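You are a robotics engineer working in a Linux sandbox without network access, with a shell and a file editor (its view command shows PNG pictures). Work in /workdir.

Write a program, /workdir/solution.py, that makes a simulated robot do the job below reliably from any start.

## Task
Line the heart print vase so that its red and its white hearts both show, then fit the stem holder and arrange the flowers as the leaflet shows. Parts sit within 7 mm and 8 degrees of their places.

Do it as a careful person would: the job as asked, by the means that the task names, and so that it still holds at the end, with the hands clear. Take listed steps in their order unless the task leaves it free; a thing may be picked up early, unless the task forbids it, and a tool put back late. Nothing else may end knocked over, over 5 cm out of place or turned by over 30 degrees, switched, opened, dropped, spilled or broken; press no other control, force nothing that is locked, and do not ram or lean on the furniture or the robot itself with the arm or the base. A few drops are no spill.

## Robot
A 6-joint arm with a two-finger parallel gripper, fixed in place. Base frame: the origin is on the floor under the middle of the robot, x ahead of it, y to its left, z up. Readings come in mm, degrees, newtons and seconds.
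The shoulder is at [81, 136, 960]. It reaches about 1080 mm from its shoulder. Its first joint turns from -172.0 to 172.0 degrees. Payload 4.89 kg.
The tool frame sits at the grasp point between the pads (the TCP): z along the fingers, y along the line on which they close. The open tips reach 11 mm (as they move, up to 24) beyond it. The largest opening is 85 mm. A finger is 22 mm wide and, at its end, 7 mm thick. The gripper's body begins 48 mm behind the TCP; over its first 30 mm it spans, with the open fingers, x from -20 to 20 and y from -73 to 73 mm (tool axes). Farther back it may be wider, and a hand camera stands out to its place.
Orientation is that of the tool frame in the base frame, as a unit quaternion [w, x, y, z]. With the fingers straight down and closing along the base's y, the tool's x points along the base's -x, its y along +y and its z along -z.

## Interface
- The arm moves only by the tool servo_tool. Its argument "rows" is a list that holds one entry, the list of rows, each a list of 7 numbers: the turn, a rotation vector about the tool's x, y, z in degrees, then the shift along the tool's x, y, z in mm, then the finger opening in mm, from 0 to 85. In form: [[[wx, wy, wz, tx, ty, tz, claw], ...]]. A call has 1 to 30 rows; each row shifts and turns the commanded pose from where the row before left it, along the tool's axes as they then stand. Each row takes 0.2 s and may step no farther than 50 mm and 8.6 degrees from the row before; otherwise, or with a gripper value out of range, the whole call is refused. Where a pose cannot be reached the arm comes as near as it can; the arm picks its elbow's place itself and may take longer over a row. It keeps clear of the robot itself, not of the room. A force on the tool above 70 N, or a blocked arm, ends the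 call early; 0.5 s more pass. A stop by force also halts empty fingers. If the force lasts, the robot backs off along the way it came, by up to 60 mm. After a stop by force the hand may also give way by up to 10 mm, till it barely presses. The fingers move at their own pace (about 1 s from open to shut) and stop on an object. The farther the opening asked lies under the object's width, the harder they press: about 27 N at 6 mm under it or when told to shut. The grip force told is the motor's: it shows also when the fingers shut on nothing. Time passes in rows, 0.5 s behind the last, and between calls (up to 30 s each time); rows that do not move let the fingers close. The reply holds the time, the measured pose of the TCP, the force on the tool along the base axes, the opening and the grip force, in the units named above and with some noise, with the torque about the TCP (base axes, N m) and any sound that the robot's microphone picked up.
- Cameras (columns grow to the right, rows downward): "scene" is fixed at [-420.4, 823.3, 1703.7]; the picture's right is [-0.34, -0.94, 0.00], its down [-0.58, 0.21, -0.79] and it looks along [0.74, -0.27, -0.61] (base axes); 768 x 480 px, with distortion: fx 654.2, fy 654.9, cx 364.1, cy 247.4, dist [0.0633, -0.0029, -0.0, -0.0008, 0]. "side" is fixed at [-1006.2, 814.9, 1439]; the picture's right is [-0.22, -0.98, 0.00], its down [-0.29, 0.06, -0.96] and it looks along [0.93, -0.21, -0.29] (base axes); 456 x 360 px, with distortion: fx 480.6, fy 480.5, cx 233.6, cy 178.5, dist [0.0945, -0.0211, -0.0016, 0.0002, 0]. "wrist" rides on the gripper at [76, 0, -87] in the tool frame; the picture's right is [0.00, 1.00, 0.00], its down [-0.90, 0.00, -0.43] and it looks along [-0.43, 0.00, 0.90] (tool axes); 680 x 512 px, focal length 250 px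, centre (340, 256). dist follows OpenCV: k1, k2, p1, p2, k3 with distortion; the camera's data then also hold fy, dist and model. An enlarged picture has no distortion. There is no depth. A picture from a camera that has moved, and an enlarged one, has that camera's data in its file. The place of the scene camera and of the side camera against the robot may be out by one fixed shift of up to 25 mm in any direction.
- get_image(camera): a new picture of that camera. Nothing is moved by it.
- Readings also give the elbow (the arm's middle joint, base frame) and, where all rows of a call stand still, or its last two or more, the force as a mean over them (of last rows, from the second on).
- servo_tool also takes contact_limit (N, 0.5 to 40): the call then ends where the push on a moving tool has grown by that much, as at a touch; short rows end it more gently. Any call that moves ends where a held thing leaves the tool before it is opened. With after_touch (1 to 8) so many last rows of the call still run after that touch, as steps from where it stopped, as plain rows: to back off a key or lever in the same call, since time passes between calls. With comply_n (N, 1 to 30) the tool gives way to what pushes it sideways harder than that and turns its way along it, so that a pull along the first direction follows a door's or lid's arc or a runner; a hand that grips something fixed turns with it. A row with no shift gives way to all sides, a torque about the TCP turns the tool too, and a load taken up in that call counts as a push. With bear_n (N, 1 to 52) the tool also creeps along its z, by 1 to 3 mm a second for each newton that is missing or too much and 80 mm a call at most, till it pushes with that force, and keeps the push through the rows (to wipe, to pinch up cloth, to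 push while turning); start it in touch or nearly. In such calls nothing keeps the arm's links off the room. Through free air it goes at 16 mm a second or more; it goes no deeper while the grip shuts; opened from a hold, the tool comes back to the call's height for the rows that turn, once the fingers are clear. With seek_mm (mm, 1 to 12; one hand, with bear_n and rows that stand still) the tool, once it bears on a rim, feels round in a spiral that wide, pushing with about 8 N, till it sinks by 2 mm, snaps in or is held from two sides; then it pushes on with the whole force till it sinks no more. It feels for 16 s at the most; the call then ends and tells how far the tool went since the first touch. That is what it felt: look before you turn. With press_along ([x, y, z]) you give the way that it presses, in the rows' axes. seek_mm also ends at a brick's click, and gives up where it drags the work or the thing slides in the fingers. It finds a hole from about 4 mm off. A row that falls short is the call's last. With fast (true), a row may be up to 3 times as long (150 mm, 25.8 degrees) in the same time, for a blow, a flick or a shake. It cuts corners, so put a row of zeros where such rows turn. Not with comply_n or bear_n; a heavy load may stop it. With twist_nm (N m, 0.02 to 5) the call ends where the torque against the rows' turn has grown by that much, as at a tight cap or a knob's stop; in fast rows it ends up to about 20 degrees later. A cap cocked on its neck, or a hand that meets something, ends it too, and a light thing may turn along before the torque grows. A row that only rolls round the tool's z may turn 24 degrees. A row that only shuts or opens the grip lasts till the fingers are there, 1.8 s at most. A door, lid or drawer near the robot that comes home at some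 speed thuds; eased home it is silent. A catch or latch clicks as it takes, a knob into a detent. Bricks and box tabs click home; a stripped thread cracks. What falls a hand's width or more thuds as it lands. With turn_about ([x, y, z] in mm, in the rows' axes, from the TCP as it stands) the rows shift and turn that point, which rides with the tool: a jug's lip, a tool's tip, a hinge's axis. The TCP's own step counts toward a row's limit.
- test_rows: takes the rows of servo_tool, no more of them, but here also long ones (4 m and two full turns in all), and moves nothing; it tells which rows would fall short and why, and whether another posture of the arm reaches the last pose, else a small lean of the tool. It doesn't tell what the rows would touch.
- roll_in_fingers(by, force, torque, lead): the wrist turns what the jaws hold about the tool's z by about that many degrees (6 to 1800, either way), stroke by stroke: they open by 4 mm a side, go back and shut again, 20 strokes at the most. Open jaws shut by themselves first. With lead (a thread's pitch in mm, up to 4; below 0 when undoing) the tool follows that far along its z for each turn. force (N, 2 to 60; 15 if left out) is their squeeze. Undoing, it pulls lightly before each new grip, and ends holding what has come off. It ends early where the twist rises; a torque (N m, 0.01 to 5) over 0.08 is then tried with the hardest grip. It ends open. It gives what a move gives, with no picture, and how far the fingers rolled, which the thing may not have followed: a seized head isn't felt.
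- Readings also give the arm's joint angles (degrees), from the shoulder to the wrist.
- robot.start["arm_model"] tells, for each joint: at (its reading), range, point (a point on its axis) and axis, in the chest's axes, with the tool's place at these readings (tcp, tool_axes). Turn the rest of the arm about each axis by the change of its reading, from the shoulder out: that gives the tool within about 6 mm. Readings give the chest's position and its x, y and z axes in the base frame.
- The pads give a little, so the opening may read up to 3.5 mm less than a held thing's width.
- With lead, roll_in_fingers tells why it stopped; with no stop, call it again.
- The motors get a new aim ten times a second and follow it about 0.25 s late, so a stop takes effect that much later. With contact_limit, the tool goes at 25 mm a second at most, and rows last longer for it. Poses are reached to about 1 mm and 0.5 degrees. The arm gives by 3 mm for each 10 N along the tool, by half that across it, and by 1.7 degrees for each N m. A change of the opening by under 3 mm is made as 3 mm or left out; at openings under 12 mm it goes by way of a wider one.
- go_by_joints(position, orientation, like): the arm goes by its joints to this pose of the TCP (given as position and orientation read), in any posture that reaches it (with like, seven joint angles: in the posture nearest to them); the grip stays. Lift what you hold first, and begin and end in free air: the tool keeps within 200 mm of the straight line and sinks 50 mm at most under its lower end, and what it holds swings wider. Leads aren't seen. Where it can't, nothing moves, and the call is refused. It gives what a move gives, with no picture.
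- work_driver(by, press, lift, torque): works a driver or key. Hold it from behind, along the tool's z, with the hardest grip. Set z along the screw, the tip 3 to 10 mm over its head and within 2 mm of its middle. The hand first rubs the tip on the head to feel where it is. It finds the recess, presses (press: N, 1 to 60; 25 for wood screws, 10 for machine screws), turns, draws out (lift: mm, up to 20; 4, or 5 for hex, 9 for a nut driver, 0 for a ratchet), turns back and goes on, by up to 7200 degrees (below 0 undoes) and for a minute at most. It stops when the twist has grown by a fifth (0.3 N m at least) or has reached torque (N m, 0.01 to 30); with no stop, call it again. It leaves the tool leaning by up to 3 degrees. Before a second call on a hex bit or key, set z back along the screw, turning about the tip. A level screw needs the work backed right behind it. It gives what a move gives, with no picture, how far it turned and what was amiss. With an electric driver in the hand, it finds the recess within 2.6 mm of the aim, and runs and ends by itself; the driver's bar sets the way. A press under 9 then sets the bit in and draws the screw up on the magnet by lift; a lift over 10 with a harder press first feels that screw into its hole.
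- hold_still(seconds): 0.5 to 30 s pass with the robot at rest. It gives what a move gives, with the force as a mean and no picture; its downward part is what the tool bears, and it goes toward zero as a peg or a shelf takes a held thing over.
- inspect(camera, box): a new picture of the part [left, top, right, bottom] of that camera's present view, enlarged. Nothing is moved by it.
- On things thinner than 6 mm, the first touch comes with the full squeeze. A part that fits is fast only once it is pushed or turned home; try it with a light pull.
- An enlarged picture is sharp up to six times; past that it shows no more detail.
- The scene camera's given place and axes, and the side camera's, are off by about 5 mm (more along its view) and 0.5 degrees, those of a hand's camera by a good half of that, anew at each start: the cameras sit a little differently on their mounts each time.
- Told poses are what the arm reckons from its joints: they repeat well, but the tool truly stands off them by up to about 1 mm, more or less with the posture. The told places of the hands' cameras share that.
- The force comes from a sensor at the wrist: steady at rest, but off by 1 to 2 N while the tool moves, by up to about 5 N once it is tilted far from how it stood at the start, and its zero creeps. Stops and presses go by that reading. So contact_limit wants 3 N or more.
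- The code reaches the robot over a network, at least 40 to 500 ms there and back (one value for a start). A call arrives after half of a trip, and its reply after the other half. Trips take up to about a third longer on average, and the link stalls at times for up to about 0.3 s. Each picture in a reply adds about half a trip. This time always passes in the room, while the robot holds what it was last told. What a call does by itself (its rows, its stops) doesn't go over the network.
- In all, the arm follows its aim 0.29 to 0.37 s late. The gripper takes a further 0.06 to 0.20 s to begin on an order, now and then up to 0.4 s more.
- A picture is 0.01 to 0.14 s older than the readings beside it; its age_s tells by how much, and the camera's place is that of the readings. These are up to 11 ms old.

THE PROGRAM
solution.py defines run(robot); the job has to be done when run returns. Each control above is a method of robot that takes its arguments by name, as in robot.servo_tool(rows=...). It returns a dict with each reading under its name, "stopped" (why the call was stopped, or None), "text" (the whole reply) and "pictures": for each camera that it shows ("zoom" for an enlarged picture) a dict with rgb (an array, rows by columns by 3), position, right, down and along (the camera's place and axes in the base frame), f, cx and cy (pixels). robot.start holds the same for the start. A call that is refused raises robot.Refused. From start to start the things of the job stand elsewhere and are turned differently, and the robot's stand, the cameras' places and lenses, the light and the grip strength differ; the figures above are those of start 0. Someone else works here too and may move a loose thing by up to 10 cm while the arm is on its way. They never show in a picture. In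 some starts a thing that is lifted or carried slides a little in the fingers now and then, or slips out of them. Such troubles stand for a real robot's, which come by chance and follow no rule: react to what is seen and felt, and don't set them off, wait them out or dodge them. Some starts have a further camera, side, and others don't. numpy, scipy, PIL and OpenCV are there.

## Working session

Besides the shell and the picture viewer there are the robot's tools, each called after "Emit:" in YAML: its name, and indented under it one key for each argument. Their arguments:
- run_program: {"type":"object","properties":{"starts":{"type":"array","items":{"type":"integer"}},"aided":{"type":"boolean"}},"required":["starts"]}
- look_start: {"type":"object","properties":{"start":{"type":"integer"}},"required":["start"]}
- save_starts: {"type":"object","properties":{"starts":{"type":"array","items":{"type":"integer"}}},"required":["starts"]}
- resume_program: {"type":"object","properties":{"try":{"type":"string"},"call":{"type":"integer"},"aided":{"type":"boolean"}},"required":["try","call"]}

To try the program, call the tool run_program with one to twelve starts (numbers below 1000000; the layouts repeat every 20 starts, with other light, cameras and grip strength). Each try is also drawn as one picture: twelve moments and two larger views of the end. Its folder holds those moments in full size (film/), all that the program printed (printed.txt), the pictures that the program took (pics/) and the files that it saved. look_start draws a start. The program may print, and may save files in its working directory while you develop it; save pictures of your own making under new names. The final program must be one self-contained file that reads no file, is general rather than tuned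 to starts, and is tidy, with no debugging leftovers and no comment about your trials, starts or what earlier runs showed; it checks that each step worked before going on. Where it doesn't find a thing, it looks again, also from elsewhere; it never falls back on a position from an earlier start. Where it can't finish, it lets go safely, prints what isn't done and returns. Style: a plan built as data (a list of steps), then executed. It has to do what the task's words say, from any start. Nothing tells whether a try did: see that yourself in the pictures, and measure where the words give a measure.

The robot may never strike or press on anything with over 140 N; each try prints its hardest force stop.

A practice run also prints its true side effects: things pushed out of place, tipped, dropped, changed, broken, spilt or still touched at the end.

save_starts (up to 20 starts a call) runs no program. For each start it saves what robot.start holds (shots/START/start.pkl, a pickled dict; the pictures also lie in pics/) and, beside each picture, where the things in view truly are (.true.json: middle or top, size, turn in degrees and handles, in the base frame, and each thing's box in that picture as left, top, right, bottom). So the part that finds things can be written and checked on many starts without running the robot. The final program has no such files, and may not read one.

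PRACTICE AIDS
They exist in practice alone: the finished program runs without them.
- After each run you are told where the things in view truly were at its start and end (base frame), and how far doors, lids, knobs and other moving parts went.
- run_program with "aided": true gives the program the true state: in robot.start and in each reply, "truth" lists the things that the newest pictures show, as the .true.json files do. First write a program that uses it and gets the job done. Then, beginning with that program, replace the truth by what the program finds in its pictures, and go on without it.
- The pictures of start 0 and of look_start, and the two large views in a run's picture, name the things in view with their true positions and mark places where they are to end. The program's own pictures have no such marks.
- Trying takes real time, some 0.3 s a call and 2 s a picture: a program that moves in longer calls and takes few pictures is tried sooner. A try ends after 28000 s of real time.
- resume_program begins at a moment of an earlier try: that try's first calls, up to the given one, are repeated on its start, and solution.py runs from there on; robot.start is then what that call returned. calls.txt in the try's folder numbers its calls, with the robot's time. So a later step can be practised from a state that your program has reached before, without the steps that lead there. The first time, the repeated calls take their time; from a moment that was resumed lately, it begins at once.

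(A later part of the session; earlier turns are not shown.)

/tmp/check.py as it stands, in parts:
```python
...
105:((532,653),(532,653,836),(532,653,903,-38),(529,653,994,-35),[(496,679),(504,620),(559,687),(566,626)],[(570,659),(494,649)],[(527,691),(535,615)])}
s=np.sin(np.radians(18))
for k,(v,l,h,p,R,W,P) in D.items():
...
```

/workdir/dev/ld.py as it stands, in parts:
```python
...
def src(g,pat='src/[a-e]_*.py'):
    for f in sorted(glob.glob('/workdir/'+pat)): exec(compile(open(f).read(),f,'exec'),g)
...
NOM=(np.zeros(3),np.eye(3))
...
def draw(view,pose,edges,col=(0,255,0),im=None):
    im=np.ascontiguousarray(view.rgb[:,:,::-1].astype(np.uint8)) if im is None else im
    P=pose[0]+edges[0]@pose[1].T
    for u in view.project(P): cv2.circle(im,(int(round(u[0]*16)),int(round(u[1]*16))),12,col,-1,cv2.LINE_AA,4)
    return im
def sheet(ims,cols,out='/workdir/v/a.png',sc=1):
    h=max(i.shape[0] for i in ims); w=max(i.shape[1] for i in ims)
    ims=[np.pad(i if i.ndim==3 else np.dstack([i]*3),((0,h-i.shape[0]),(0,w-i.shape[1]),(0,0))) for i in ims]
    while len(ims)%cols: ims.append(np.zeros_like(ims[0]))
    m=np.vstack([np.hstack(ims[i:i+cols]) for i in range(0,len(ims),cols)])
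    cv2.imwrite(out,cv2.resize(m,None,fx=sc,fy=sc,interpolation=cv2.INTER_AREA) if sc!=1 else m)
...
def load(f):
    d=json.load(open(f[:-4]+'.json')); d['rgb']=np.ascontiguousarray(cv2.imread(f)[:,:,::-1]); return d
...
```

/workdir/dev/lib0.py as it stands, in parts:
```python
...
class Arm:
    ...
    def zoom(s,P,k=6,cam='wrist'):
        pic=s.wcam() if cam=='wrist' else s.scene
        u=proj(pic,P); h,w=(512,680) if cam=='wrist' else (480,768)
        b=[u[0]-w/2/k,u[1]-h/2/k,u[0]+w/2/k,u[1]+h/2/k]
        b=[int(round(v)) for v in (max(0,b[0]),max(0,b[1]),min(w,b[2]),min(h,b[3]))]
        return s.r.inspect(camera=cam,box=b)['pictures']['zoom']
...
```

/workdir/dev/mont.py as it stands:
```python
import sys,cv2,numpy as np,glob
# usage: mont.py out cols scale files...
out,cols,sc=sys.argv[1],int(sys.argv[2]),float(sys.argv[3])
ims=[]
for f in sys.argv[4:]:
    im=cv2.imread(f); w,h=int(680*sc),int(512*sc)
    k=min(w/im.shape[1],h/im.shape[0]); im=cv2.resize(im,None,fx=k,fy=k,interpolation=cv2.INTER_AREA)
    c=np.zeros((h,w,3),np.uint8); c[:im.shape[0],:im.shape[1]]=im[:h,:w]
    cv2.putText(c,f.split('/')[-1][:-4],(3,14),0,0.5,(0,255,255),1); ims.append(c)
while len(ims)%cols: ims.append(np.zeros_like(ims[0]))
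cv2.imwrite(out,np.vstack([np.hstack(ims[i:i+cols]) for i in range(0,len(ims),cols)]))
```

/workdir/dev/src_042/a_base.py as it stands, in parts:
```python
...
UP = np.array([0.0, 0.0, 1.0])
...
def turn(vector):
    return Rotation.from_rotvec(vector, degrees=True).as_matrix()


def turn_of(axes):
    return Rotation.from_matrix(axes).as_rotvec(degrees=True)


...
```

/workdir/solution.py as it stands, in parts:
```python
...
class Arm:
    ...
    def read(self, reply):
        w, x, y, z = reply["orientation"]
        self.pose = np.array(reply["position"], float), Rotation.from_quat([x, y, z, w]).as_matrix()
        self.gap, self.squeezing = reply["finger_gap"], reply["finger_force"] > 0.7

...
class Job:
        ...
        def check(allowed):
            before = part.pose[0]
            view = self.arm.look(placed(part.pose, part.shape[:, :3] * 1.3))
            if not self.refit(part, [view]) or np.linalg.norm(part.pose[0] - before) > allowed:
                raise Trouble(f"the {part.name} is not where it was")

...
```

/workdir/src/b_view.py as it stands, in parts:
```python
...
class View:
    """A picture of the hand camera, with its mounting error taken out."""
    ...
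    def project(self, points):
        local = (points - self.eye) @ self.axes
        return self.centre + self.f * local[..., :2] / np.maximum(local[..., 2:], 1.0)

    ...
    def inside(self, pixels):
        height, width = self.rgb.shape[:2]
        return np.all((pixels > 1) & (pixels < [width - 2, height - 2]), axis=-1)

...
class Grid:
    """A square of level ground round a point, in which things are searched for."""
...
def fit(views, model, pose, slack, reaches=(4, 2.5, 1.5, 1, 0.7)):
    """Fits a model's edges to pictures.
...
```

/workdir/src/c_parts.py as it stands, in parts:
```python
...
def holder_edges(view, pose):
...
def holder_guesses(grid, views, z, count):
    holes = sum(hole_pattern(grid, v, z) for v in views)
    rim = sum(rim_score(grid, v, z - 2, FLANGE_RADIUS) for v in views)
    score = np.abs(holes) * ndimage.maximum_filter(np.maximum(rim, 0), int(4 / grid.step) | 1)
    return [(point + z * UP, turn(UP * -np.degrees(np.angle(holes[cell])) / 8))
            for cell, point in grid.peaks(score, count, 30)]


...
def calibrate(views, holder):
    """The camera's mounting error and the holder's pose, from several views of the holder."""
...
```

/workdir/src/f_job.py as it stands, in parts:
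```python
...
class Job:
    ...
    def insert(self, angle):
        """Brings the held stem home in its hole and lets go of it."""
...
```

View /workdir/runs/043_start98/film.png

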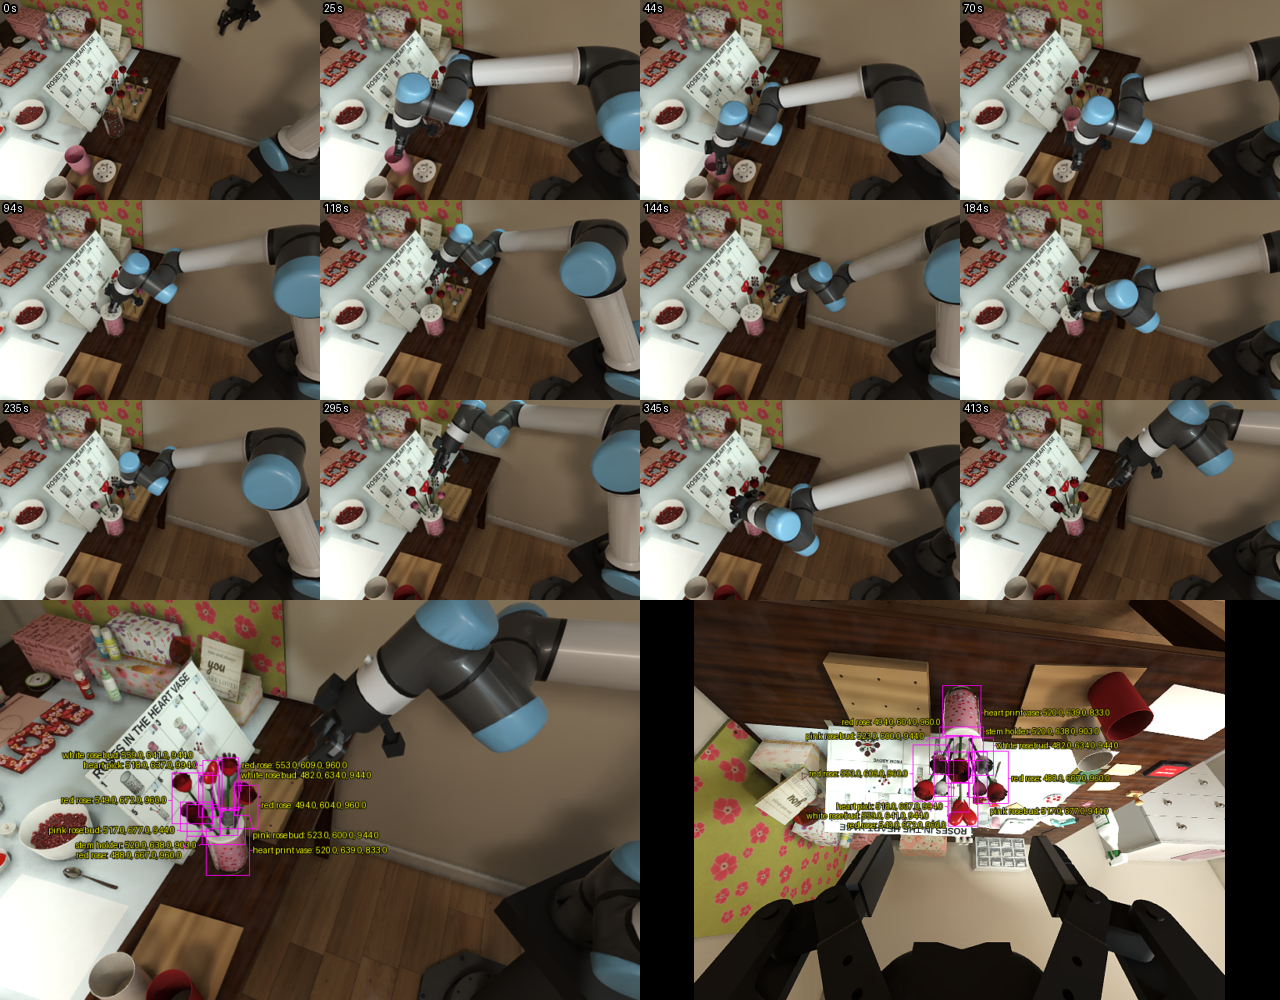

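Emit:
run_program:
  starts: [1006,2027,3048,4069,5090,6111,7132,8153,19174,250195,610216,987637]

```text
start 1006: the program ran to its end; ended at 363 s after 246 calls; force stops 0; side effects: none; picture: runs/044_start1006/film.png
truly, at the start (base frame, mm): heart print vase middle [536.0, 663.0, 833.0], turned 27.0 degrees; pink card liner middle [400.0, 841.0, 831.0], turned -33.0 degrees; stem holder middle [343.0, 752.0, 796.0], turned -33.0 degrees; heart pick middle [698.0, 536.0, 864.0], turned -44.0 degrees; red rose middle [643.0, 588.0, 847.0], turned -44.0 degrees; white rosebud middle [557.0, 498.0, 831.0], turned -44.0 degrees; red rose middle [751.0, 484.0, 847.0], turned -44.0 degrees; pink rosebud middle [610.0, 447.0, 831.0], turned -44.0 degrees; red rose middle [600.0, 544.0, 848.0], turned -44.0 degrees; white rosebud middle [664.0, 395.0, 831.0], turned -44.0 degrees; red rose middle [707.0, 438.0, 848.0], turned -44.0 degrees; pink rosebud middle [653.0, 491.0, 831.0], turned -44.0 degrees
truly, at the end (base frame, mm): heart print vase middle [536.0, 663.0, 833.0], turned 27.0 degrees; pink card liner middle [537.0, 662.0, 835.0], turned -37.0 degrees; stem holder middle [537.0, 662.0, 903.0], turned -39.0 degrees; heart pick middle [538.0, 659.0, 994.0], turned -40.0 degrees; red rose middle [502.0, 689.0, 960.0], turned -138.0 degrees; white rosebud middle [575.0, 665.0, 944.0], turned 44.0 degrees; red rose middle [508.0, 629.0, 960.0], turned -75.0 degrees; pink rosebud middle [534.0, 700.0, 944.0], turned -100.0 degrees; red rose middle [565.0, 695.0, 960.0], turned -63.0 degrees; white rosebud middle [499.0, 657.0, 944.0], turned -48.0 degrees; red rose middle [569.0, 633.0, 960.0], turned 14.0 degrees; pink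 rosebud middle [540.0, 623.0, 944.0], turned 19.0 degrees
truly, parts that move: butterfly box flap turns from 0 (shut) to 95 (open) degrees: -0 at the start, -0 to -0 on the way, -0 at the end
All done.

start 2027: the program ran to its end; ended at 436 s after 270 calls; force stops 0; side effects: none; picture: runs/044_start2027/film.png
truly, at the start (base frame, mm): heart print vase middle [528.0, 685.0, 833.0], turned 50.0 degrees; pink card liner middle [401.0, 814.0, 831.0], turned -48.0 degrees; stem holder middle [322.0, 743.0, 796.0], turned -48.0 degrees; heart pick middle [695.0, 521.0, 864.0], turned -57.0 degrees; red rose middle [652.0, 585.0, 847.0], turned -57.0 degrees; white rosebud middle [549.0, 516.0, 831.0], turned -57.0 degrees; red rose middle [734.0, 459.0, 847.0], turned -57.0 degrees; pink rosebud middle [589.0, 454.0, 830.0], turned -57.0 degrees; red rose middle [601.0, 552.0, 848.0], turned -57.0 degrees; white rosebud middle [630.0, 392.0, 830.0], turned -57.0 degrees; red rose middle [681.0, 425.0, 848.0], turned -57.0 degrees; pink rosebud middle [640.0, 488.0, 831.0], turned -57.0 degrees
truly, at the end (base frame, mm): heart print vase middle [529.0, 685.0, 833.0], turned 50.0 degrees; pink card liner middle [529.0, 685.0, 835.0], turned -48.0 degrees; stem holder middle [529.0, 685.0, 903.0], turned -37.0 degrees; heart pick middle [530.0, 682.0, 994.0], turned -37.0 degrees; red rose middle [503.0, 650.0, 960.0], turned -21.0 degrees; white rosebud middle [491.0, 679.0, 944.0], turned -52.0 degrees; red rose middle [493.0, 711.0, 960.0], turned -82.0 degrees; pink rosebud middle [522.0, 723.0, 944.0], turned -108.0 degrees; red rose middle [563.0, 657.0, 960.0], turned 8.0 degrees; white rosebud middle [567.0, 689.0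, 944.0], turned 47.0 degrees; red rose middle [556.0, 720.0, 960.0], turned -44.0 degrees; pink rosebud middle [533.0, 647.0, 944.0], turned -95.0 degrees
truly, parts that move: butterfly box flap turns from 0 (shut) to 95 (open) degrees: -0 at the start, -0 to -0 on the way, -0 at the end
All done.

start 3048: the program ran to its end; ended at 375 s after 249 calls; force stops 0; side effects: none; picture: runs/044_start3048/film.png
truly, at the start (base frame, mm): heart print vase middle [554.0, 676.0, 833.0], turned 59.0 degrees; pink card liner middle [421.0, 787.0, 831.0], turned -48.0 degrees; stem holder middle [343.0, 716.0, 796.0], turned -48.0 degrees; heart pick middle [705.0, 533.0, 864.0], turned -52.0 degrees; red rose middle [657.0, 592.0, 847.0], turned -52.0 degrees; white rosebud middle [560.0, 515.0, 831.0], turned -52.0 degrees; red rose middle [750.0, 475.0, 847.0], turned -52.0 degrees; pink rosebud middle [606.0, 456.0, 830.0], turned -52.0 degrees; red rose middle [609.0, 555.0, 848.0], turned -52.0 degrees; white rosebud middle [653.0, 398.0, 830.0], turned -52.0 degrees; red rose middle [700.0, 436.0, 848.0], turned -52.0 degrees; pink rosebud middle [654.0, 495.0, 831.0], turned -52.0 degrees
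truly, at the end (base frame, mm): heart print vase middle [554.0, 676.0, 833.0], turned 59.0 degrees; pink card liner middle [553.0, 676.0, 836.0], turned -51.0 degrees; stem holder middle [553.0, 676.0, 903.0], turned -41.0 degrees; heart pick middle [555.0, 675.0, 994.0], turned -41.0 degrees; red rose middle [519.0, 703.0, 960.0], turned -136.0 degrees; white rosebud middle [592.0, 677.0, 944.0], turned 51.0 degrees; red rose middle [526.0, 642.0, 960.0], turned 13.0 degrees; pink rosebud middle [549.0, 714.0, 944.0], turned -101.0 degrees; red rose middle [582.0, 708.0, 960.0], turned -61.0 degrees; white rosebud middle [515.0, 674.0, 944.0], turned -53.0 degrees; red rose middle [585.0, 646.0, 960.0], turned 5.0 degrees; pink rosebud middle [558.0, 638.0, 944.0], turned 19.0 degrees
truly, parts that move: butterfly box flap turns from 0 (shut) to 95 (open) degrees: -0 at the start, -0 to -0 on the way, -0 at the end; easel strut turns from 0 (shut) to 45 (open) degrees: 45.2 at the start, 45.2 to 45.2 on the way, 45.2 at the end
All done.

start 4069: the program ran to its end; ended at 348 s after 251 calls; force stops 0; side effects: none; picture: runs/044_start4069/film.png
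truly, at the start (base frame, mm): heart print vase middle [552.0, 660.0, 833.0], turned 51.0 degrees; pink card liner middle [388.0, 834.0, 831.0], turned -49.0 degrees; stem holder middle [308.0, 765.0, 796.0], turned -49.0 degrees; heart pick middle [697.0, 527.0, 864.0], turned -56.0 degrees; red rose middle [653.0, 590.0, 847.0], turned -56.0 degrees; white rosebud middle [551.0, 519.0, 831.0], turned -56.0 degrees; red rose middle [738.0, 466.0, 847.0], turned -56.0 degrees; pink rosebud middle [593.0, 458.0, 831.0], turned -56.0 degrees; red rose middle [603.0, 556.0, 848.0], turned -56.0 degrees; white rosebud middle [635.0, 397.0, 831.0], turned -56.0 degrees; red rose middle [685.0, 430.0, 848.0], turned -56.0 degrees; pink rosebud middle [643.0, 492.0, 831.0], turned -56.0 degrees; red card liner middle [226.0, 857.0, 831.0], turned -49.0 degrees
truly, at the end (base frame, mm): heart print vase middle [552.0, 660.0, 833.0], turned 51.0 degrees; pink card liner middle [553.0, 659.0, 836.0], turned -53.0 degrees; stem holder middle [553.0, 660.0, 903.0], turned -39.0 degrees; heart pick middle [553.0, 657.0, 994.0], turned -39.0 degrees; red rose middle [524.0, 627.0, 960.0], turned -156.0 degrees; white rosebud middle [515.0, 655.0, 944.0], turned -51.0 degrees; red rose middle [518.0, 686.0, 960.0], turned -89.0 degrees; pink rosebud middle [548.0, 698.0, 944.0], turned -124.0 degrees; red rose middle [585.0, 631.0, 960.0], turned -39.0 degrees; white rosebud middle [591.0, 663.0, 944.0], turned 45.0 degrees; red rose middle [579.0, 695.0, 960.0], turned -26.0 degrees; pink rosebud middle [556.0, 622.0, 944.0], turned -99.0 degrees
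truly, parts that move: butterfly box flap turns from 0 (shut) to 95 (open) degrees: -0 at the start, -0 to -0 on the way, -0 at the end; easel strut turns from 0 (shut) to 45 (open) degrees: 45.2 at the start, 45.2 to 45.2 on the way, 45.2 at the end
All done.

start 5090: the program ran to its end; ended at 420 s after 267 calls; force stops 0; side effects: none; picture: runs/044_start5090/film.png
truly, at the start (base frame, mm): heart print vase middle [481.0, 692.0, 833.0], turned 22.0 degrees; pink card liner middle [394.0, 807.0, 831.0], turned -49.0 degrees; stem holder middle [314.0, 737.0, 796.0], turned -49.0 degrees; heart pick middle [678.0, 538.0, 864.0], turned -31.0 degrees; red rose middle [612.0, 577.0, 847.0], turned -31.0 degrees; white rosebud middle [549.0, 470.0, 831.0], turned -31.0 degrees; red rose middle [740.0, 500.0, 847.0], turned -31.0 degrees; pink rosebud middle [612.0, 433.0, 831.0], turned -31.0 degrees; red rose middle [580.0, 525.0, 848.0], turned -31.0 degrees; white rosebud middle [676.0, 394.0, 831.0], turned -31.0 degrees; red rose middle [708.0, 446.0, 848.0], turned -31.0 degrees; pink rosebud middle [643.0, 484.0, 831.0], turned -31.0 degrees; red card liner middle [231.0, 830.0, 831.0], turned -49.0 degrees
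truly, at the end (base frame, mm): heart print vase middle [481.0, 691.0, 833.0], turned 22.0 degrees; pink card liner middle [482.0, 691.0, 835.0], turned -46.0 degrees; stem holder middle [482.0, 691.0, 903.0], turned -34.0 degrees; heart pick middle [483.0, 689.0, 994.0], turned -34.0 degrees; red rose middle [446.0, 715.0, 960.0], turned -55.0 degrees; white rosebud middle [520.0, 699.0, 944.0], turned 58.0 degrees; red rose middle [459.0, 654.0, 960.0], turned 32.0 degrees; pink rosebud middle [475.0, 729.0, 944.0], turned -94.0 degrees; red rose middle [506.0, 728.0, 960.0], turned 1.0 degrees; white rosebud middle [445.0, 684.0, 944.0], turned -48.0 degrees; red rose middle [517.0, 665.0, 960.0], turned 41.0 degrees; pink rosebud middle [489.0, 653.0, 944.0], turned 28.0 degrees
truly, parts that move: butterfly box flap turns from 0 (shut) to 95 (open) degrees: -0 at the start, -0 to -0 on the way, -0 at the end; easel strut turns from 0 (shut) to 45 (open) degrees: 45.2 at the start, 45.2 to 45.2 on the way, 45.2 at the end
Trying to fit the stem holder: the stem holder is not where it was.
All done.

start 6111: the program ran to its end; ended at 353 s after 261 calls; force stops 0; side effects: none; picture: runs/044_start6111/film.png
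truly, at the start (base frame, mm): heart print vase middle [517.0, 645.0, 833.0], turned 43.0 degrees; pink card liner middle [401.0, 827.0, 831.0], turned -37.0 degrees; stem holder middle [337.0, 742.0, 796.0], turned -37.0 degrees; heart pick middle [675.0, 549.0, 864.0], turned -30.0 degrees; red rose middle [608.0, 587.0, 847.0], turned -30.0 degrees; white rosebud middle [548.0, 478.0, 831.0], turned -30.0 degrees; red rose middle [739.0, 513.0, 847.0], turned -30.0 degrees; pink rosebud middle [611.0, 442.0, 831.0], turned -30.0 degrees; red rose middle [577.0, 533.0, 848.0], turned -30.0 degrees; white rosebud middle [677.0, 405.0, 831.0], turned -30.0 degrees; red rose middle [707.0, 457.0, 848.0], turned -30.0 degrees; pink rosebud middle [642.0, 495.0, 831.0], turned -30.0 degrees
truly, at the end (base frame, mm): heart print vase middle [517.0, 645.0, 833.0], turned 43.0 degrees; pink card liner middle [517.0, 646.0, 835.0], turned -38.0 degrees; stem holder middle [516.0, 646.0, 903.0], turned -38.0 degrees; heart pick middle [516.0, 648.0, 994.0], turned -38.0 degrees; red rose middle [550.0, 618.0, 960.0], turned -61.0 degrees; white rosebud middle [554.0, 651.0, 944.0], turned 56.0 degrees; red rose middle [488.0, 612.0, 960.0], turned -58.0 degrees; pink rosebud middle [510.0, 684.0, 944.0], turned -99.0 degrees; red rose middle [544.0, 679.0, 960.0], turned -71.0 degrees; white rosebud middle [479.0, 640.0, 944.0], turned -54.0 degrees; red rose middle [481.0, 671.0, 960.0], turned -63.0 degrees; pink rosebud middle [520.0, 607.0, 944.0], turned 21.0 degrees
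truly, parts that move: butterfly box flap turns from 0 (shut) to 95 (open) degrees: -0 at the start, -0 to -0 on the way, -0 at the end
All done.

start 7132: the program ran to its end; ended at 512 s after 285 calls; force stops 0; side effects: none; picture: runs/044_start7132/film.png
truly, at the start (base frame, mm): heart print vase middle [499.0, 663.0, 833.0], turned 21.0 degrees; pink card liner middle [433.0, 815.0, 831.0], turned -36.0 degrees; stem holder middle [371.0, 729.0, 796.0], turned -36.0 degrees; heart pick middle [700.0, 546.0, 864.0], turned -37.0 degrees; red rose middle [638.0, 592.0, 847.0], turned -37.0 degrees; white rosebud middle [565.0, 492.0, 831.0], turned -37.0 degrees; red rose middle [759.0, 501.0, 847.0], turned -37.0 degrees; pink rosebud middle [623.0, 447.0, 830.0], turned -37.0 degrees; red rose middle [601.0, 543.0, 848.0], turned -37.0 degrees; white rosebud middle [683.0, 403.0, 831.0], turned -37.0 degrees; red rose middle [720.0, 451.0, 848.0], turned -37.0 degrees; pink rosebud middle [660.0, 496.0, 831.0], turned -37.0 degrees
truly, at the end (base frame, mm): heart print vase middle [499.0, 663.0, 833.0], turned 21.0 degrees; pink card liner middle [499.0, 662.0, 835.0], turned -36.0 degrees; stem holder middle [500.0, 662.0, 903.0], turned -37.0 degrees; heart pick middle [500.0, 665.0, 994.0], turned -37.0 degrees; red rose middle [463.0, 687.0, 960.0], turned -112.0 degrees; white rosebud middle [538.0, 668.0, 944.0], turned 55.0 degrees; red rose middle [473.0, 627.0, 960.0], turned 38.0 degrees; pink rosebud middle [494.0, 700.0, 944.0], turned -98.0 degrees; red rose middle [526.0, 697.0, 960.0], turned -48.0 degrees; white rosebud middle [462.0, 657.0, 944.0], turned -39.0 degrees; red rose middle [535.0, 636.0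, 960.0], turned 13.0 degrees; pink rosebud middle [504.0, 624.0, 944.0], turned 37.0 degrees
truly, parts that move: butterfly box flap turns from 0 (shut) to 95 (open) degrees: -0 at the start, -0 to -0 on the way, -0 at the end; easel strut turns from 0 (shut) to 45 (open) degrees: 45.2 at the start, 45.2 to 45.2 on the way, 45.2 at the end
Trying to put a red rose in the hole at 0 degrees: it slipped out of the fingers.
All done.

start 8153: the program ran to its end; ended at 413 s after 268 calls; force stops 0; side effects: none; picture: runs/044_start8153/film.png
truly, at the start (base frame, mm): heart print vase middle [494.0, 669.0, 833.0], turned 51.0 degrees; pink card liner middle [360.0, 860.0, 831.0], turned -43.0 degrees; stem holder middle [287.0, 783.0, 796.0], turned -43.0 degrees; heart pick middle [695.0, 543.0, 864.0], turned -48.0 degrees; red rose middle [643.0, 599.0, 847.0], turned -48.0 degrees; white rosebud middle [551.0, 515.0, 831.0], turned -48.0 degrees; red rose middle [743.0, 487.0, 847.0], turned -48.0 degrees; pink rosebud middle [601.0, 461.0, 831.0], turned -48.0 degrees; red rose middle [597.0, 558.0, 848.0], turned -48.0 degrees; white rosebud middle [651.0, 405.0, 831.0], turned -48.0 degrees; red rose middle [696.0, 445.0, 848.0], turned -48.0 degrees; pink rosebud middle [646.0, 501.0, 831.0], turned -48.0 degrees
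truly, at the end (base frame, mm): heart print vase middle [494.0, 669.0, 833.0], turned 51.0 degrees; pink card liner middle [494.0, 669.0, 836.0], turned -48.0 degrees; stem holder middle [494.0, 669.0, 903.0], turned -37.0 degrees; heart pick middle [492.0, 671.0, 994.0], turned -37.0 degrees; red rose middle [458.0, 695.0, 960.0], turned -121.0 degrees; white rosebud middle [532.0, 673.0, 944.0], turned 54.0 degrees; red rose middle [469.0, 634.0, 960.0], turned 17.0 degrees; pink rosebud middle [487.0, 707.0, 944.0], turned -123.0 degrees; red rose middle [520.0, 705.0, 960.0], turned -38.0 degrees; white rosebud middle [456.0, 666.0, 944.0], turned -39.0 degrees; red rose middle [528.0, 642.0, 960.0], turned -5.0 degrees; pink rosebud middle [500.0, 632.0, 944.0], turned 37.0 degrees
truly, parts that move: butterfly box flap turns from 0 (shut) to 95 (open) degrees: -0 at the start, -0 to -0 on the way, -0 at the end; easel strut turns from 0 (shut) to 45 (open) degrees: 45.2 at the start, 45.2 to 45.2 on the way, 45.2 at the end
All done.

start 19174: the program ran to its end; ended at 465 s after 291 calls; force stops 0; side effects: none; picture: runs/044_start19174/film.png
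truly, at the start (base frame, mm): heart print vase middle [498.0, 699.0, 833.0], turned 32.0 degrees; pink card liner middle [396.0, 812.0, 831.0], turned -45.0 degrees; stem holder middle [321.0, 737.0, 796.0], turned -45.0 degrees; heart pick middle [708.0, 536.0, 864.0], turned -50.0 degrees; red rose middle [659.0, 594.0, 847.0], turned -50.0 degrees; white rosebud middle [564.0, 514.0, 831.0], turned -50.0 degrees; red rose middle [755.0, 478.0, 847.0], turned -50.0 degrees; pink rosebud middle [611.0, 457.0, 831.0], turned -50.0 degrees; red rose middle [612.0, 555.0, 848.0], turned -50.0 degrees; white rosebud middle [659.0, 400.0, 831.0], turned -50.0 degrees; red rose middle [706.0, 438.0, 848.0], turned -50.0 degrees; pink rosebud middle [658.0, 496.0, 831.0], turned -50.0 degrees
truly, at the end (base frame, mm): heart print vase middle [498.0, 699.0, 833.0], turned 32.0 degrees; pink card liner middle [497.0, 699.0, 836.0], turned -43.0 degrees; stem holder middle [497.0, 699.0, 903.0], turned -35.0 degrees; heart pick middle [495.0, 698.0, 994.0], turned -35.0 degrees; red rose middle [461.0, 722.0, 960.0], turned -90.0 degrees; white rosebud middle [535.0, 704.0, 944.0], turned 50.0 degrees; red rose middle [472.0, 663.0, 960.0], turned -80.0 degrees; pink rosebud middle [489.0, 736.0, 944.0], turned -122.0 degrees; red rose middle [522.0, 735.0, 960.0], turned -39.0 degrees; white rosebud middle [460.0, 692.0, 944.0], turned -51.0 degrees; red rose middle [533.0, 673.0, 960.0], turned -6.0 degrees; pink rosebud middle [504.0, 661.0, 944.0], turned 27.0 degrees
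truly, parts that move: butterfly box flap turns from 0 (shut) to 95 (open) degrees: -0 at the start, -0 to -0 on the way, -0 at the end; easel strut turns from 0 (shut) to 45 (open) degrees: 45.2 at the start, 45.2 to 45.2 on the way, 45.2 at the end
Trying to put a white rosebud in the hole at 45 degrees: the white rosebud could not be brought over its hole.
All done.

start 250195: the program ran to its end; ended at 444 s after 252 calls; force stops 0; side effects: none; picture: runs/044_start250195/film.png
truly, at the start (base frame, mm): heart print vase middle [528.0, 676.0, 833.0], turned 13.0 degrees; pink card liner middle [404.0, 818.0, 831.0], turned -41.0 degrees; stem holder middle [335.0, 737.0, 796.0], turned -41.0 degrees; heart pick middle [683.0, 544.0, 864.0], turned -44.0 degrees; red rose middle [627.0, 596.0, 847.0], turned -44.0 degrees; white rosebud middle [542.0, 506.0, 831.0], turned -44.0 degrees; red rose middle [736.0, 492.0, 847.0], turned -44.0 degrees; pink rosebud middle [595.0, 456.0, 831.0], turned -44.0 degrees; red rose middle [585.0, 552.0, 848.0], turned -44.0 degrees; white rosebud middle [649.0, 404.0, 831.0], turned -44.0 degrees; red rose middle [692.0, 447.0, 848.0], turned -44.0 degrees; pink rosebud middle [638.0, 499.0, 831.0], turned -44.0 degrees
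truly, at the end (base frame, mm): heart print vase middle [528.0, 676.0, 833.0], turned 13.0 degrees; pink card liner middle [528.0, 675.0, 836.0], turned -40.0 degrees; stem holder middle [529.0, 676.0, 903.0], turned -38.0 degrees; heart pick middle [531.0, 677.0, 994.0], turned -38.0 degrees; red rose middle [493.0, 701.0, 960.0], turned -130.0 degrees; white rosebud middle [566.0, 680.0, 944.0], turned 45.0 degrees; red rose middle [501.0, 642.0, 960.0], turned -74.0 degrees; pink rosebud middle [525.0, 714.0, 944.0], turned -88.0 degrees; red rose middle [556.0, 710.0, 960.0], turned -54.0 degrees; white rosebud middle [491.0, 670.0, 944.0], turned -50.0 degrees; red rose middle [562.0, 647.0, 960.0], turned 8.0 degrees; pink rosebud middle [532.0, 638.0, 944.0], turned 45.0 degrees
truly, parts that move: butterfly box flap turns from 0 (shut) to 95 (open) degrees: -0 at the start, -0 to -0 on the way, -0 at the end
All done.

start 610216: the program ran to its end; ended at 474 s after 278 calls; force stops 0; side effects: none; picture: runs/044_start610216/film.png
truly, at the start (base frame, mm): heart print vase middle [503.0, 707.0, 833.0], turned 46.0 degrees; pink card liner middle [414.0, 843.0, 831.0], turned -39.0 degrees; stem holder middle [347.0, 761.0, 796.0], turned -39.0 degrees; heart pick middle [689.0, 533.0, 864.0], turned -41.0 degrees; red rose middle [631.0, 583.0, 847.0], turned -41.0 degrees; white rosebud middle [550.0, 489.0, 831.0], turned -41.0 degrees; red rose middle [744.0, 484.0, 847.0], turned -41.0 degrees; pink rosebud middle [605.0, 441.0, 831.0], turned -41.0 degrees; red rose middle [591.0, 538.0, 848.0], turned -41.0 degrees; white rosebud middle [662.0, 391.0, 831.0], turned -41.0 degrees; red rose middle [702.0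, 436.0, 848.0], turned -41.0 degrees; pink rosebud middle [646.0, 486.0, 831.0], turned -41.0 degrees
truly, at the end (base frame, mm): heart print vase middle [503.0, 707.0, 833.0], turned 46.0 degrees; pink card liner middle [503.0, 707.0, 836.0], turned -39.0 degrees; stem holder middle [504.0, 707.0, 903.0], turned -36.0 degrees; heart pick middle [503.0, 710.0, 994.0], turned -36.0 degrees; red rose middle [468.0, 732.0, 960.0], turned -76.0 degrees; white rosebud middle [542.0, 712.0, 944.0], turned 49.0 degrees; red rose middle [479.0, 671.0, 960.0], turned 31.0 degrees; pink rosebud middle [497.0, 745.0, 944.0], turned -83.0 degrees; red rose middle [529.0, 743.0, 960.0], turned -22.0 degrees; white rosebud middle [466.0, 700.0, 944.0], turned -52.0 degrees; red rose middle [538.0, 680.0, 960.0], turned 10.0 degrees; pink rosebud middle [510.0, 669.0, 944.0], turned 23.0 degrees
truly, parts that move: butterfly box flap turns from 0 (shut) to 95 (open) degrees: -0 at the start, -0 to -0 on the way, -0 at the end; easel strut turns from 0 (shut) to 45 (open) degrees: 45.2 at the start, 45.2 to 45.2 on the way, 45.2 at the end
All done.

start 987637: the program ran to its end; ended at 388 s after 274 calls; force stops 0; side effects: none; picture: runs/044_start987637/film.png
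truly, at the start (base frame, mm): heart print vase middle [479.0, 688.0, 833.0], turned 24.0 degrees; pink card liner middle [377.0, 841.0, 831.0], turned -58.0 degrees; stem holder middle [287.0, 785.0, 796.0], turned -58.0 degrees; heart pick middle [699.0, 544.0, 864.0], turned -50.0 degrees; red rose middle [649.0, 602.0, 847.0], turned -50.0 degrees; white rosebud middle [555.0, 522.0, 831.0], turned -50.0 degrees; red rose middle [746.0, 487.0, 847.0], turned -50.0 degrees; pink rosebud middle [603.0, 465.0, 830.0], turned -50.0 degrees; red rose middle [602.0, 564.0, 848.0], turned -50.0 degrees; white rosebud middle [651.0, 408.0, 830.0], turned -50.0 degrees; red rose middle [697.0, 447.0, 848.0], turned -50.0 degrees; pink rosebud middle [649.0, 505.0, 831.0], turned -50.0 degrees
truly, at the end (base frame, mm): heart print vase middle [479.0, 689.0, 833.0], turned 23.0 degrees; pink card liner middle [479.0, 687.0, 835.0], turned -58.0 degrees; stem holder middle [479.0, 688.0, 903.0], turned -36.0 degrees; heart pick middle [482.0, 689.0, 994.0], turned -36.0 degrees; red rose middle [443.0, 712.0, 960.0], turned -80.0 degrees; white rosebud middle [517.0, 693.0, 944.0], turned 47.0 degrees; red rose middle [455.0, 651.0, 960.0], turned 10.0 degrees; pink rosebud middle [472.0, 725.0, 944.0], turned -125.0 degrees; red rose middle [504.0, 723.0, 960.0], turned -37.0 degrees; white rosebud middle [441.0, 681.0, 944.0], turned -48.0 degrees; red rose middle [514.0, 661.0, 960.0], turned 9.0 degrees; pink rosebud middle [484.0, 650.0, 944.0], turned 23.0 degrees
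truly, parts that move: butterfly box flap turns from 0 (shut) to 95 (open) degrees: -0 at the start, -0 to -0 on the way, -0 at the end
All done.
```

```bash
cd /workdir && python3 - <<'E'
import re
s=open('/tmp/check.py').read()
new='''D={
1006:((536,663),(537,662,835),(537,662,903,-39),(538,659,994,-40),[(502,689),(508,629),(565,695),(569,633)],[(575,665),(499,657)],[(534,700),(540,623)]),
2027:((529,685),(529,685,835),(529,685,903,-37),(530,682,994,-37),[(503,650),(493,711),(563,657),(556,720)],[(491,679),(567,689)],[(522,723),(533,647)]),
3048:((554,676),(553,676,836),(553,676,903,-41),(555,675,994,-41),[(519,703),(526,642),(582,708),(585,646)],[(592,677),(515,674)],[(549,714),(558,638)]),
4069:((552,660),(553,659,836),(553,660,903,-39),(553,657,994,-39),[(524,627),(518,686),(585,631),(579,695)],[(515,655),(591,663)],[(548,698),(556,622)]),
5090:((481,691),(482,691,835),(482,691,903,-34),(483,689,994,-34),[(446,715),(459,654),(506,728),(517,665)],[(520,699),(445,684)],[(475,729),(489,653)]),
6111:((517,645),(517,646,835),(516,646,903,-38),(516,648,994,-38),[(550,618),(488,612),(544,679),(481,671)],[(554,651),(479,640)],[(510,684),(520,607)]),
7132:((499,663),(499,662,835),(500,662,903,-37),(500,665,994,-37),[(463,687),(473,627),(526,697),(535,636)],[(538,668),(462,657)],[(494,700),(504,624)]),
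8153:((494,669),(494,669,836),(494,669,903,-37),(492,671,994,-37),[(458,695),(469,634),(520,705),(528,642)],[(532,673),(456,666)],[(487,707),(500,632)]),
19174:((498,699),(497,699,836),(497,699,903,-35),(495,698,994,-35),[(461,722),(472,663),(522,735),(533,673)],[(535,704),(460,692)],[(489,736),(504,661)]),
250195:((528,676),(528,675,836),(529,676,903,-38),(531,677,994,-38),[(493,701),(501,642),(556,710),(562,647)],[(566,680),(491,670)],[(525,714),(532,638)]),
610216:((503,707),(503,707,836),(504,707,903,-36),(503,710,994,-36),[(468,732),(479,671),(529,743),(538,680)],[(542,712),(466,700)],[(497,745),(510,669)]),
987637:((479,689),(479,687,835),(479,688,903,-36),(482,689,994,-36),[(443,712),(455,651),(504,723),(514,661)],[(517,693),(441,681)],[(472,725),(484,650)])}
'''
exec(s[:s.index('D={')]+new+s[s.index('s=np.sin'):])
E
cmp solution.py runs/044_start7132/solution.py && echo same file
grep -n -i 'left the tool\|thud' runs/044_start7132/calls.txt | cut -c1-200; sed -n 72,125p runs/044_start19174/calls.txt | cut -c1-90 | grep -n inspect; ls runs/044_start19174/pics | grep zoom | sed -n 24,46p | tr '\n' ' '
```

```text
1006 liner 1.4 holder 1.4 heart 3.2 mm -1 deg, worst flower 2.6 mm
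2027 liner 0.0 holder 0.0 heart 3.2 mm 0 deg, worst flower 2.6 mm
3048 liner 1.0 holder 1.0 heart 2.2 mm 0 deg, worst flower 2.7 mm
4069 liner 1.4 holder 1.0 heart 3.0 mm 0 deg, worst flower 2.6 mm
5090 liner 1.0 holder 1.0 heart 2.2 mm 0 deg, worst flower 2.4 mm
6111 liner 1.0 holder 1.4 heart 2.0 mm 0 deg, worst flower 2.4 mm
7132 liner 1.0 holder 1.4 heart 3.0 mm 0 deg, worst flower 3.3 mm
8153 liner 0.0 holder 0.0 heart 2.8 mm 0 deg, worst flower 2.6 mm
19174 liner 1.0 holder 1.0 heart 2.2 mm 0 deg, worst flower 2.3 mm
250195 liner 1.0 holder 1.0 heart 2.2 mm 0 deg, worst flower 3.0 mm
610216 liner 0.0 holder 1.0 heart 3.2 mm 0 deg, worst flower 2.2 mm
987637 liner 2.0 holder 1.0 heart 3.2 mm 0 deg, worst flower 3.0 mm
same file
6:77 119.5 s inspect
9:80 126.0 s inspect
11:82 128.1 s inspect
17:88 138.8 s inspect
19:90 140.3 s inspect
21:92 143.6 s inspect
26:97 150.1 s inspect
31:102 156.3 s inspect
33:104 158.9 s inspect
35:106 162.3 s inspect
37:108 163.8 s inspect
39:110 167.2 s inspect
42:113 171.9 s inspect
44:115 175.6 s inspect
46:117 179.0 s inspect
49:120 183.6 s inspect
51:122 187.3 s inspect
53:124 190.6 s inspect
029_zoom.png 035_zoom.json 035_zoom.png 041_zoom.json 041_zoom.png 047_zoom.json 047_zoom.png 048_zoom.json 048_zoom.png 051_zoom.json 051_zoom.png 053_zoom.json 053_zoom.png 058_zoom.json 058_zoom.png 064_zoom.json 064_zoom.png 069_zoom.json 069_zoom.png 074_zoom.json 074_zoom.png 076_zoom.json 076_zoom.png 
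```

```bash
cd /workdir && R=runs/044_start19174; ls $R/pics | grep 'zoom.png' | sed -n 26,44p | tr '\n' ' '; F=$(ls $R/pics/*zoom.png | awk -F/ '{n=$NF+0; if(n>=97 && n<=140) print}' | head -16); echo; echo $F | sed "s#$R/pics/##g"; python3 dev/mont.py v/a.png 4 0.45 $F; grep -c . runs/044_start7132/calls.txt; grep -v 's inspect$' runs/044_start7132/calls.txt | awk 'NF>5' | head -5 | cut -c1-160
```

```text
086_zoom.png 089_zoom.png 096_zoom.png 100_zoom.png 102_zoom.png 109_zoom.png 111_zoom.png 114_zoom.png 119_zoom.png 125_zoom.png 127_zoom.png 130_zoom.png 132_zoom.png 134_zoom.png 138_zoom.png 140_zoom.png 142_zoom.png 146_zoom.png 148_zoom.png 
100_zoom.png 102_zoom.png 109_zoom.png 111_zoom.png 114_zoom.png 119_zoom.png 125_zoom.png 127_zoom.png 130_zoom.png 132_zoom.png 134_zoom.png 138_zoom.png 140_zoom.png
285
```

View /workdir/v/a.png

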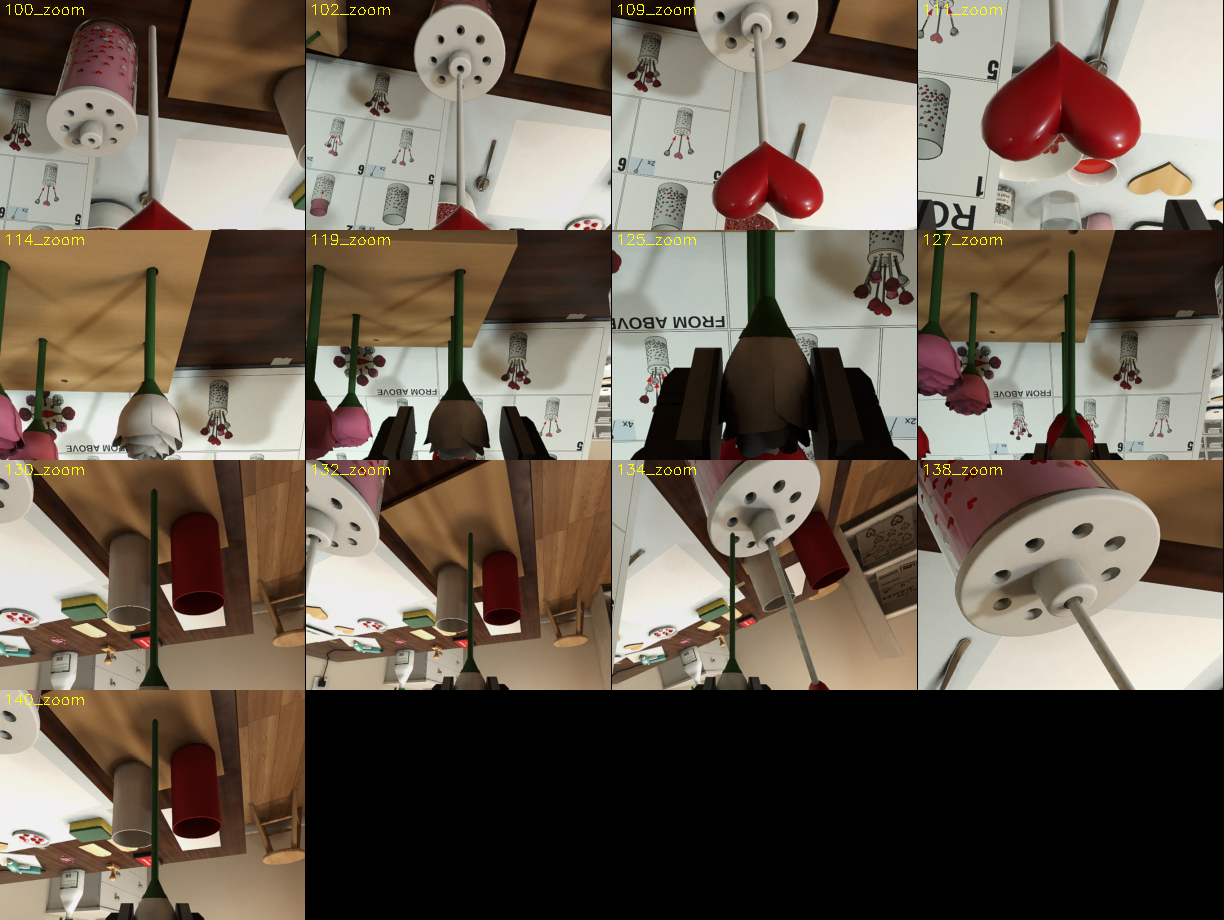

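```bash
cd /workdir && R=runs/044_start19174; ls $R/pics | grep 'zoom.png' | head -12 | tr '\n' ' '; echo; ls $R/pics | grep 'zoom.png' | sed -n 38,66p | tr '\n' ' '; echo; cat > /tmp/t45.py <<'E'
import sys; sys.path.insert(0,'dev')
from ld import *
src(globals())
R='runs/044_start19174/pics/'
Z=sorted(glob.glob(R+'*zoom.png'))
close=[View(load(f),NOM) for f in Z[3:7]]
mount,pose,err=calibrate(close,(np.array([321,737,804.]),turn(-45*UP))); print(mount[0],turn_of(mount[1]),pose[0],err)
H=np.array([497,699,911.]),turn(-35*UP); ims=[]
for f in Z:
    n=int(f.split('/')[-1][:3])
    if not 100<=n<=200: continue
    v=View(load(f),mount)
    if not v.inside(v.project(H[0])): continue
    fits=[fit([v],holder_edges,g,(3,3,.5,.1,.1,3),(2,1.2,.8)) for g in [H]+holder_guesses(Grid(H[0],45,.8),[v],911,1)]
    print(n,[(p[0].round(1).tolist(),round(q,2)) for p,q in fits])
    if n in(134,138): ims.append(draw(v,fits[0][0],holder_edges(v,fits[0][0])))
sheet(ims,2)
E
python3 /tmp/t45.py
```

```text
003_zoom.png 006_zoom.png 008_zoom.png 011_zoom.png 013_zoom.png 016_zoom.png 018_zoom.png 021_zoom.png 022_zoom.png 024_zoom.png 027_zoom.png 029_zoom.png 
132_zoom.png 134_zoom.png 138_zoom.png 140_zoom.png 142_zoom.png 146_zoom.png 148_zoom.png 150_zoom.png 154_zoom.png 156_zoom.png 158_zoom.png 162_zoom.png 164_zoom.png 166_zoom.png 170_zoom.png 174_zoom.png 177_zoom.png 184_zoom.png 187_zoom.png 190_zoom.png 194_zoom.png 196_zoom.png 199_zoom.png 206_zoom.png 209_zoom.png 212_zoom.png 214_zoom.png 216_zoom.png 219_zoom.png 
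[-1.99 -1.87 -2.39] [ 0.09 -0.06 -0.01] [321.34 737.18 804.07] 0.12641704813760674
100 [([497.4, 699.2, 911.4], np.float64(0.21)), ([500.4, 701.7, 911.3], np.float64(0.5))]
102 [([498.1, 699.0, 912.0], np.float64(0.3)), ([498.9, 700.2, 912.5], np.float64(0.59))]
109 [([497.3, 699.6, 910.8], np.float64(0.28)), ([499.5, 700.2, 911.6], np.float64(0.66))]
132 [([496.9, 699.8, 911.9], np.float64(0.33)), ([497.9, 703.6, 912.3], np.float64(0.57))]
134 [([496.9, 697.7, 911.4], np.float64(0.22)), ([495.6, 701.9, 912.8], np.float64(0.44))]
138 [([496.7, 701.1, 909.7], np.float64(0.34)), ([498.0, 702.3, 910.6], np.float64(0.5))]
142 [([497.2, 698.6, 911.0], np.float64(0.18)), ([494.9, 702.5, 911.9], np.float64(0.38))]
146 [([497.1, 701.4, 909.6], np.float64(0.34)), ([498.6, 701.3, 911.7], np.float64(0.44))]
150 [([498.1, 698.4, 911.8], np.float64(0.19)), ([496.5, 702.1, 913.1], np.float64(0.49))]
154 [([497.0, 701.3, 909.8], np.float64(0.32)), ([498.1, 702.1, 910.7], np.float64(0.52))]
158 [([498.4, 697.9, 912.1], np.float64(0.23)), ([495.7, 702.4, 912.7], np.float64(0.45))]
162 [([496.6, 701.4, 909.4], np.float64(0.34)), ([498.1, 701.9, 911.0], np.float64(0.53))]
166 [([497.7, 698.4, 911.1], np.float64(0.25)), ([495.1, 701.8, 912.4], np.float64(0.43))]
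170 [([496.6, 700.4, 910.1], np.float64(0.32)), ([498.1, 702.3, 910.8], np.float64(0.54))]
177 [([497.9, 699.4, 911.3], np.float64(0.24)), ([495.0, 702.4, 912.4], np.float64(0.42))]
184 [([498.1, 697.6, 912.2], np.float64(0.36)), ([495.7, 700.4, 911.9], np.float64(0.91))]
199 [([498.1, 700.1, 911.0], np.float64(0.83)), ([498.1, 700.1, 911.1], np.float64(0.85))]
```

View /workdir/v/a.png

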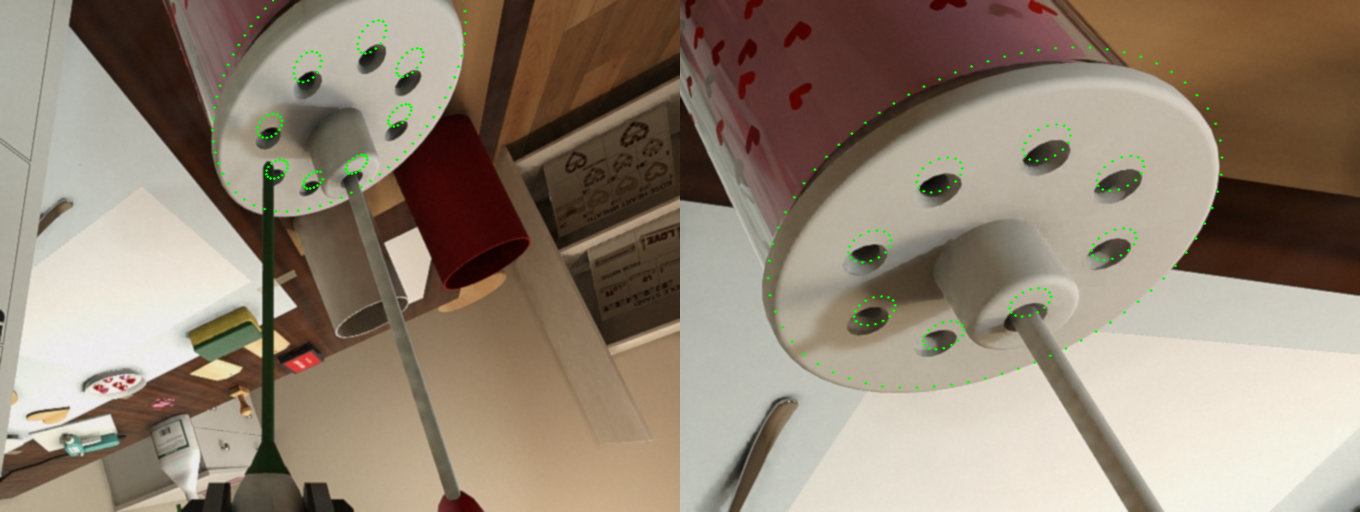

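```bash
cd /workdir && cat >> /tmp/t45.py <<'E'
print('free')
ims=[]
for f in Z:
    n=int(f.split('/')[-1][:3])
    if not 50<=n<=200: continue
    v=View(load(f),mount)
    if not v.inside(v.project(H[0])): continue
    best=None
    for z in (911,914,917):
        for g in holder_guesses(Grid(H[0],45,.8),[v],z,1):
            p,q=fit([v],holder_edges,g,(3,3,3,3,3,3),(4,3,2,1.2,.8))
            if best is None or q>best[1]: best=p,q
    p,q=best
    print(n,p[0].round(1),'axis deg',np.degrees(p[1][:2,2]).round(1),round(q,2))
    if n in(74,76,78,80,100,138): ims.append(draw(v,p,holder_edges(v,p)))
sheet(ims,3,sc=0.7)
E
python3 /tmp/t45.py | sed -n '/free/,$p'; sed -n 44,66p runs/044_start19174/calls.txt | tr '\n' ';'
```

```text
free
64 [505.1 698.6 913.8] axis deg [0.1 0.5] 0.36
69 [497.5 700.2 921.8] axis deg [-0.2 -0.2] 0.79
74 [498.5 698.4 913.1] axis deg [0.5 2.8] 0.83
76 [498.4 699.2 913.1] axis deg [0.4 3.1] 0.85
81 [498.6 699.7 913.6] axis deg [-0.1  3.3] 0.94
86 [499.4 696.5 915.5] axis deg [0.2 2.8] 0.76
100 [498.6 699.9 914.1] axis deg [-0.1  3.1] 0.81
102 [498.4 699.6 915. ] axis deg [0.7 3.2] 0.82
109 [498.7 699.8 914.3] axis deg [-0.  3.] 0.85
132 [497.3 700.4 914.2] axis deg [-0.   3.3] 0.91
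134 [497.3 700.8 914.4] axis deg [0.4 3.2] 0.89
138 [499.  699.4 913.9] axis deg [-0.   3.3] 0.95
142 [497.5 700.4 914.7] axis deg [0.4 3.3] 0.9
146 [499.1 699.3 913.7] axis deg [-0.   3.3] 0.94
150 [497.3 700.5 914.2] axis deg [0.4 3.3] 0.91
154 [499.  699.3 914. ] axis deg [0.  3.3] 0.94
158 [497.  700.5 914.4] axis deg [0.4 3.2] 0.91
162 [498.9 699.3 913.8] axis deg [0.  3.3] 0.97
166 [497.2 700.6 914.3] axis deg [0.4 3.2] 0.9
170 [498.9 699.5 913.8] axis deg [-0.   3.3] 0.95
177 [497.  700.5 914.4] axis deg [0.6 3.1] 0.88
184 [495.6 700.5 911.8] axis deg [ 0.3 -0.3] 0.88
199 [498.4 700.3 910.7] axis deg [-0.3 -0.4] 0.86
44 67.3 s servo_tool;45 68.5 s servo_tool;46 71.3 s servo_tool;47 71.6 s inspect;48 74.0 s servo_tool;49 76.1 s servo_tool;50 80.7 s servo_tool;51 80.9 s inspect;52 82.4 s servo_tool;53 83.5 s servo_tool;54 86.3 s servo_tool;55 86.6 s inspect;56 88.0 s servo_tool;57 89.1 s servo_tool;58 91.4 s servo_tool;59 91.8 s inspect;60 94.1 s servo_tool;61 94.3 s inspect;62 97.4 s servo_tool;63 99.1 s servo_tool;64 100.5 s servo_tool;65 100.8 s inspect;66 103.5 s servo_tool;
```

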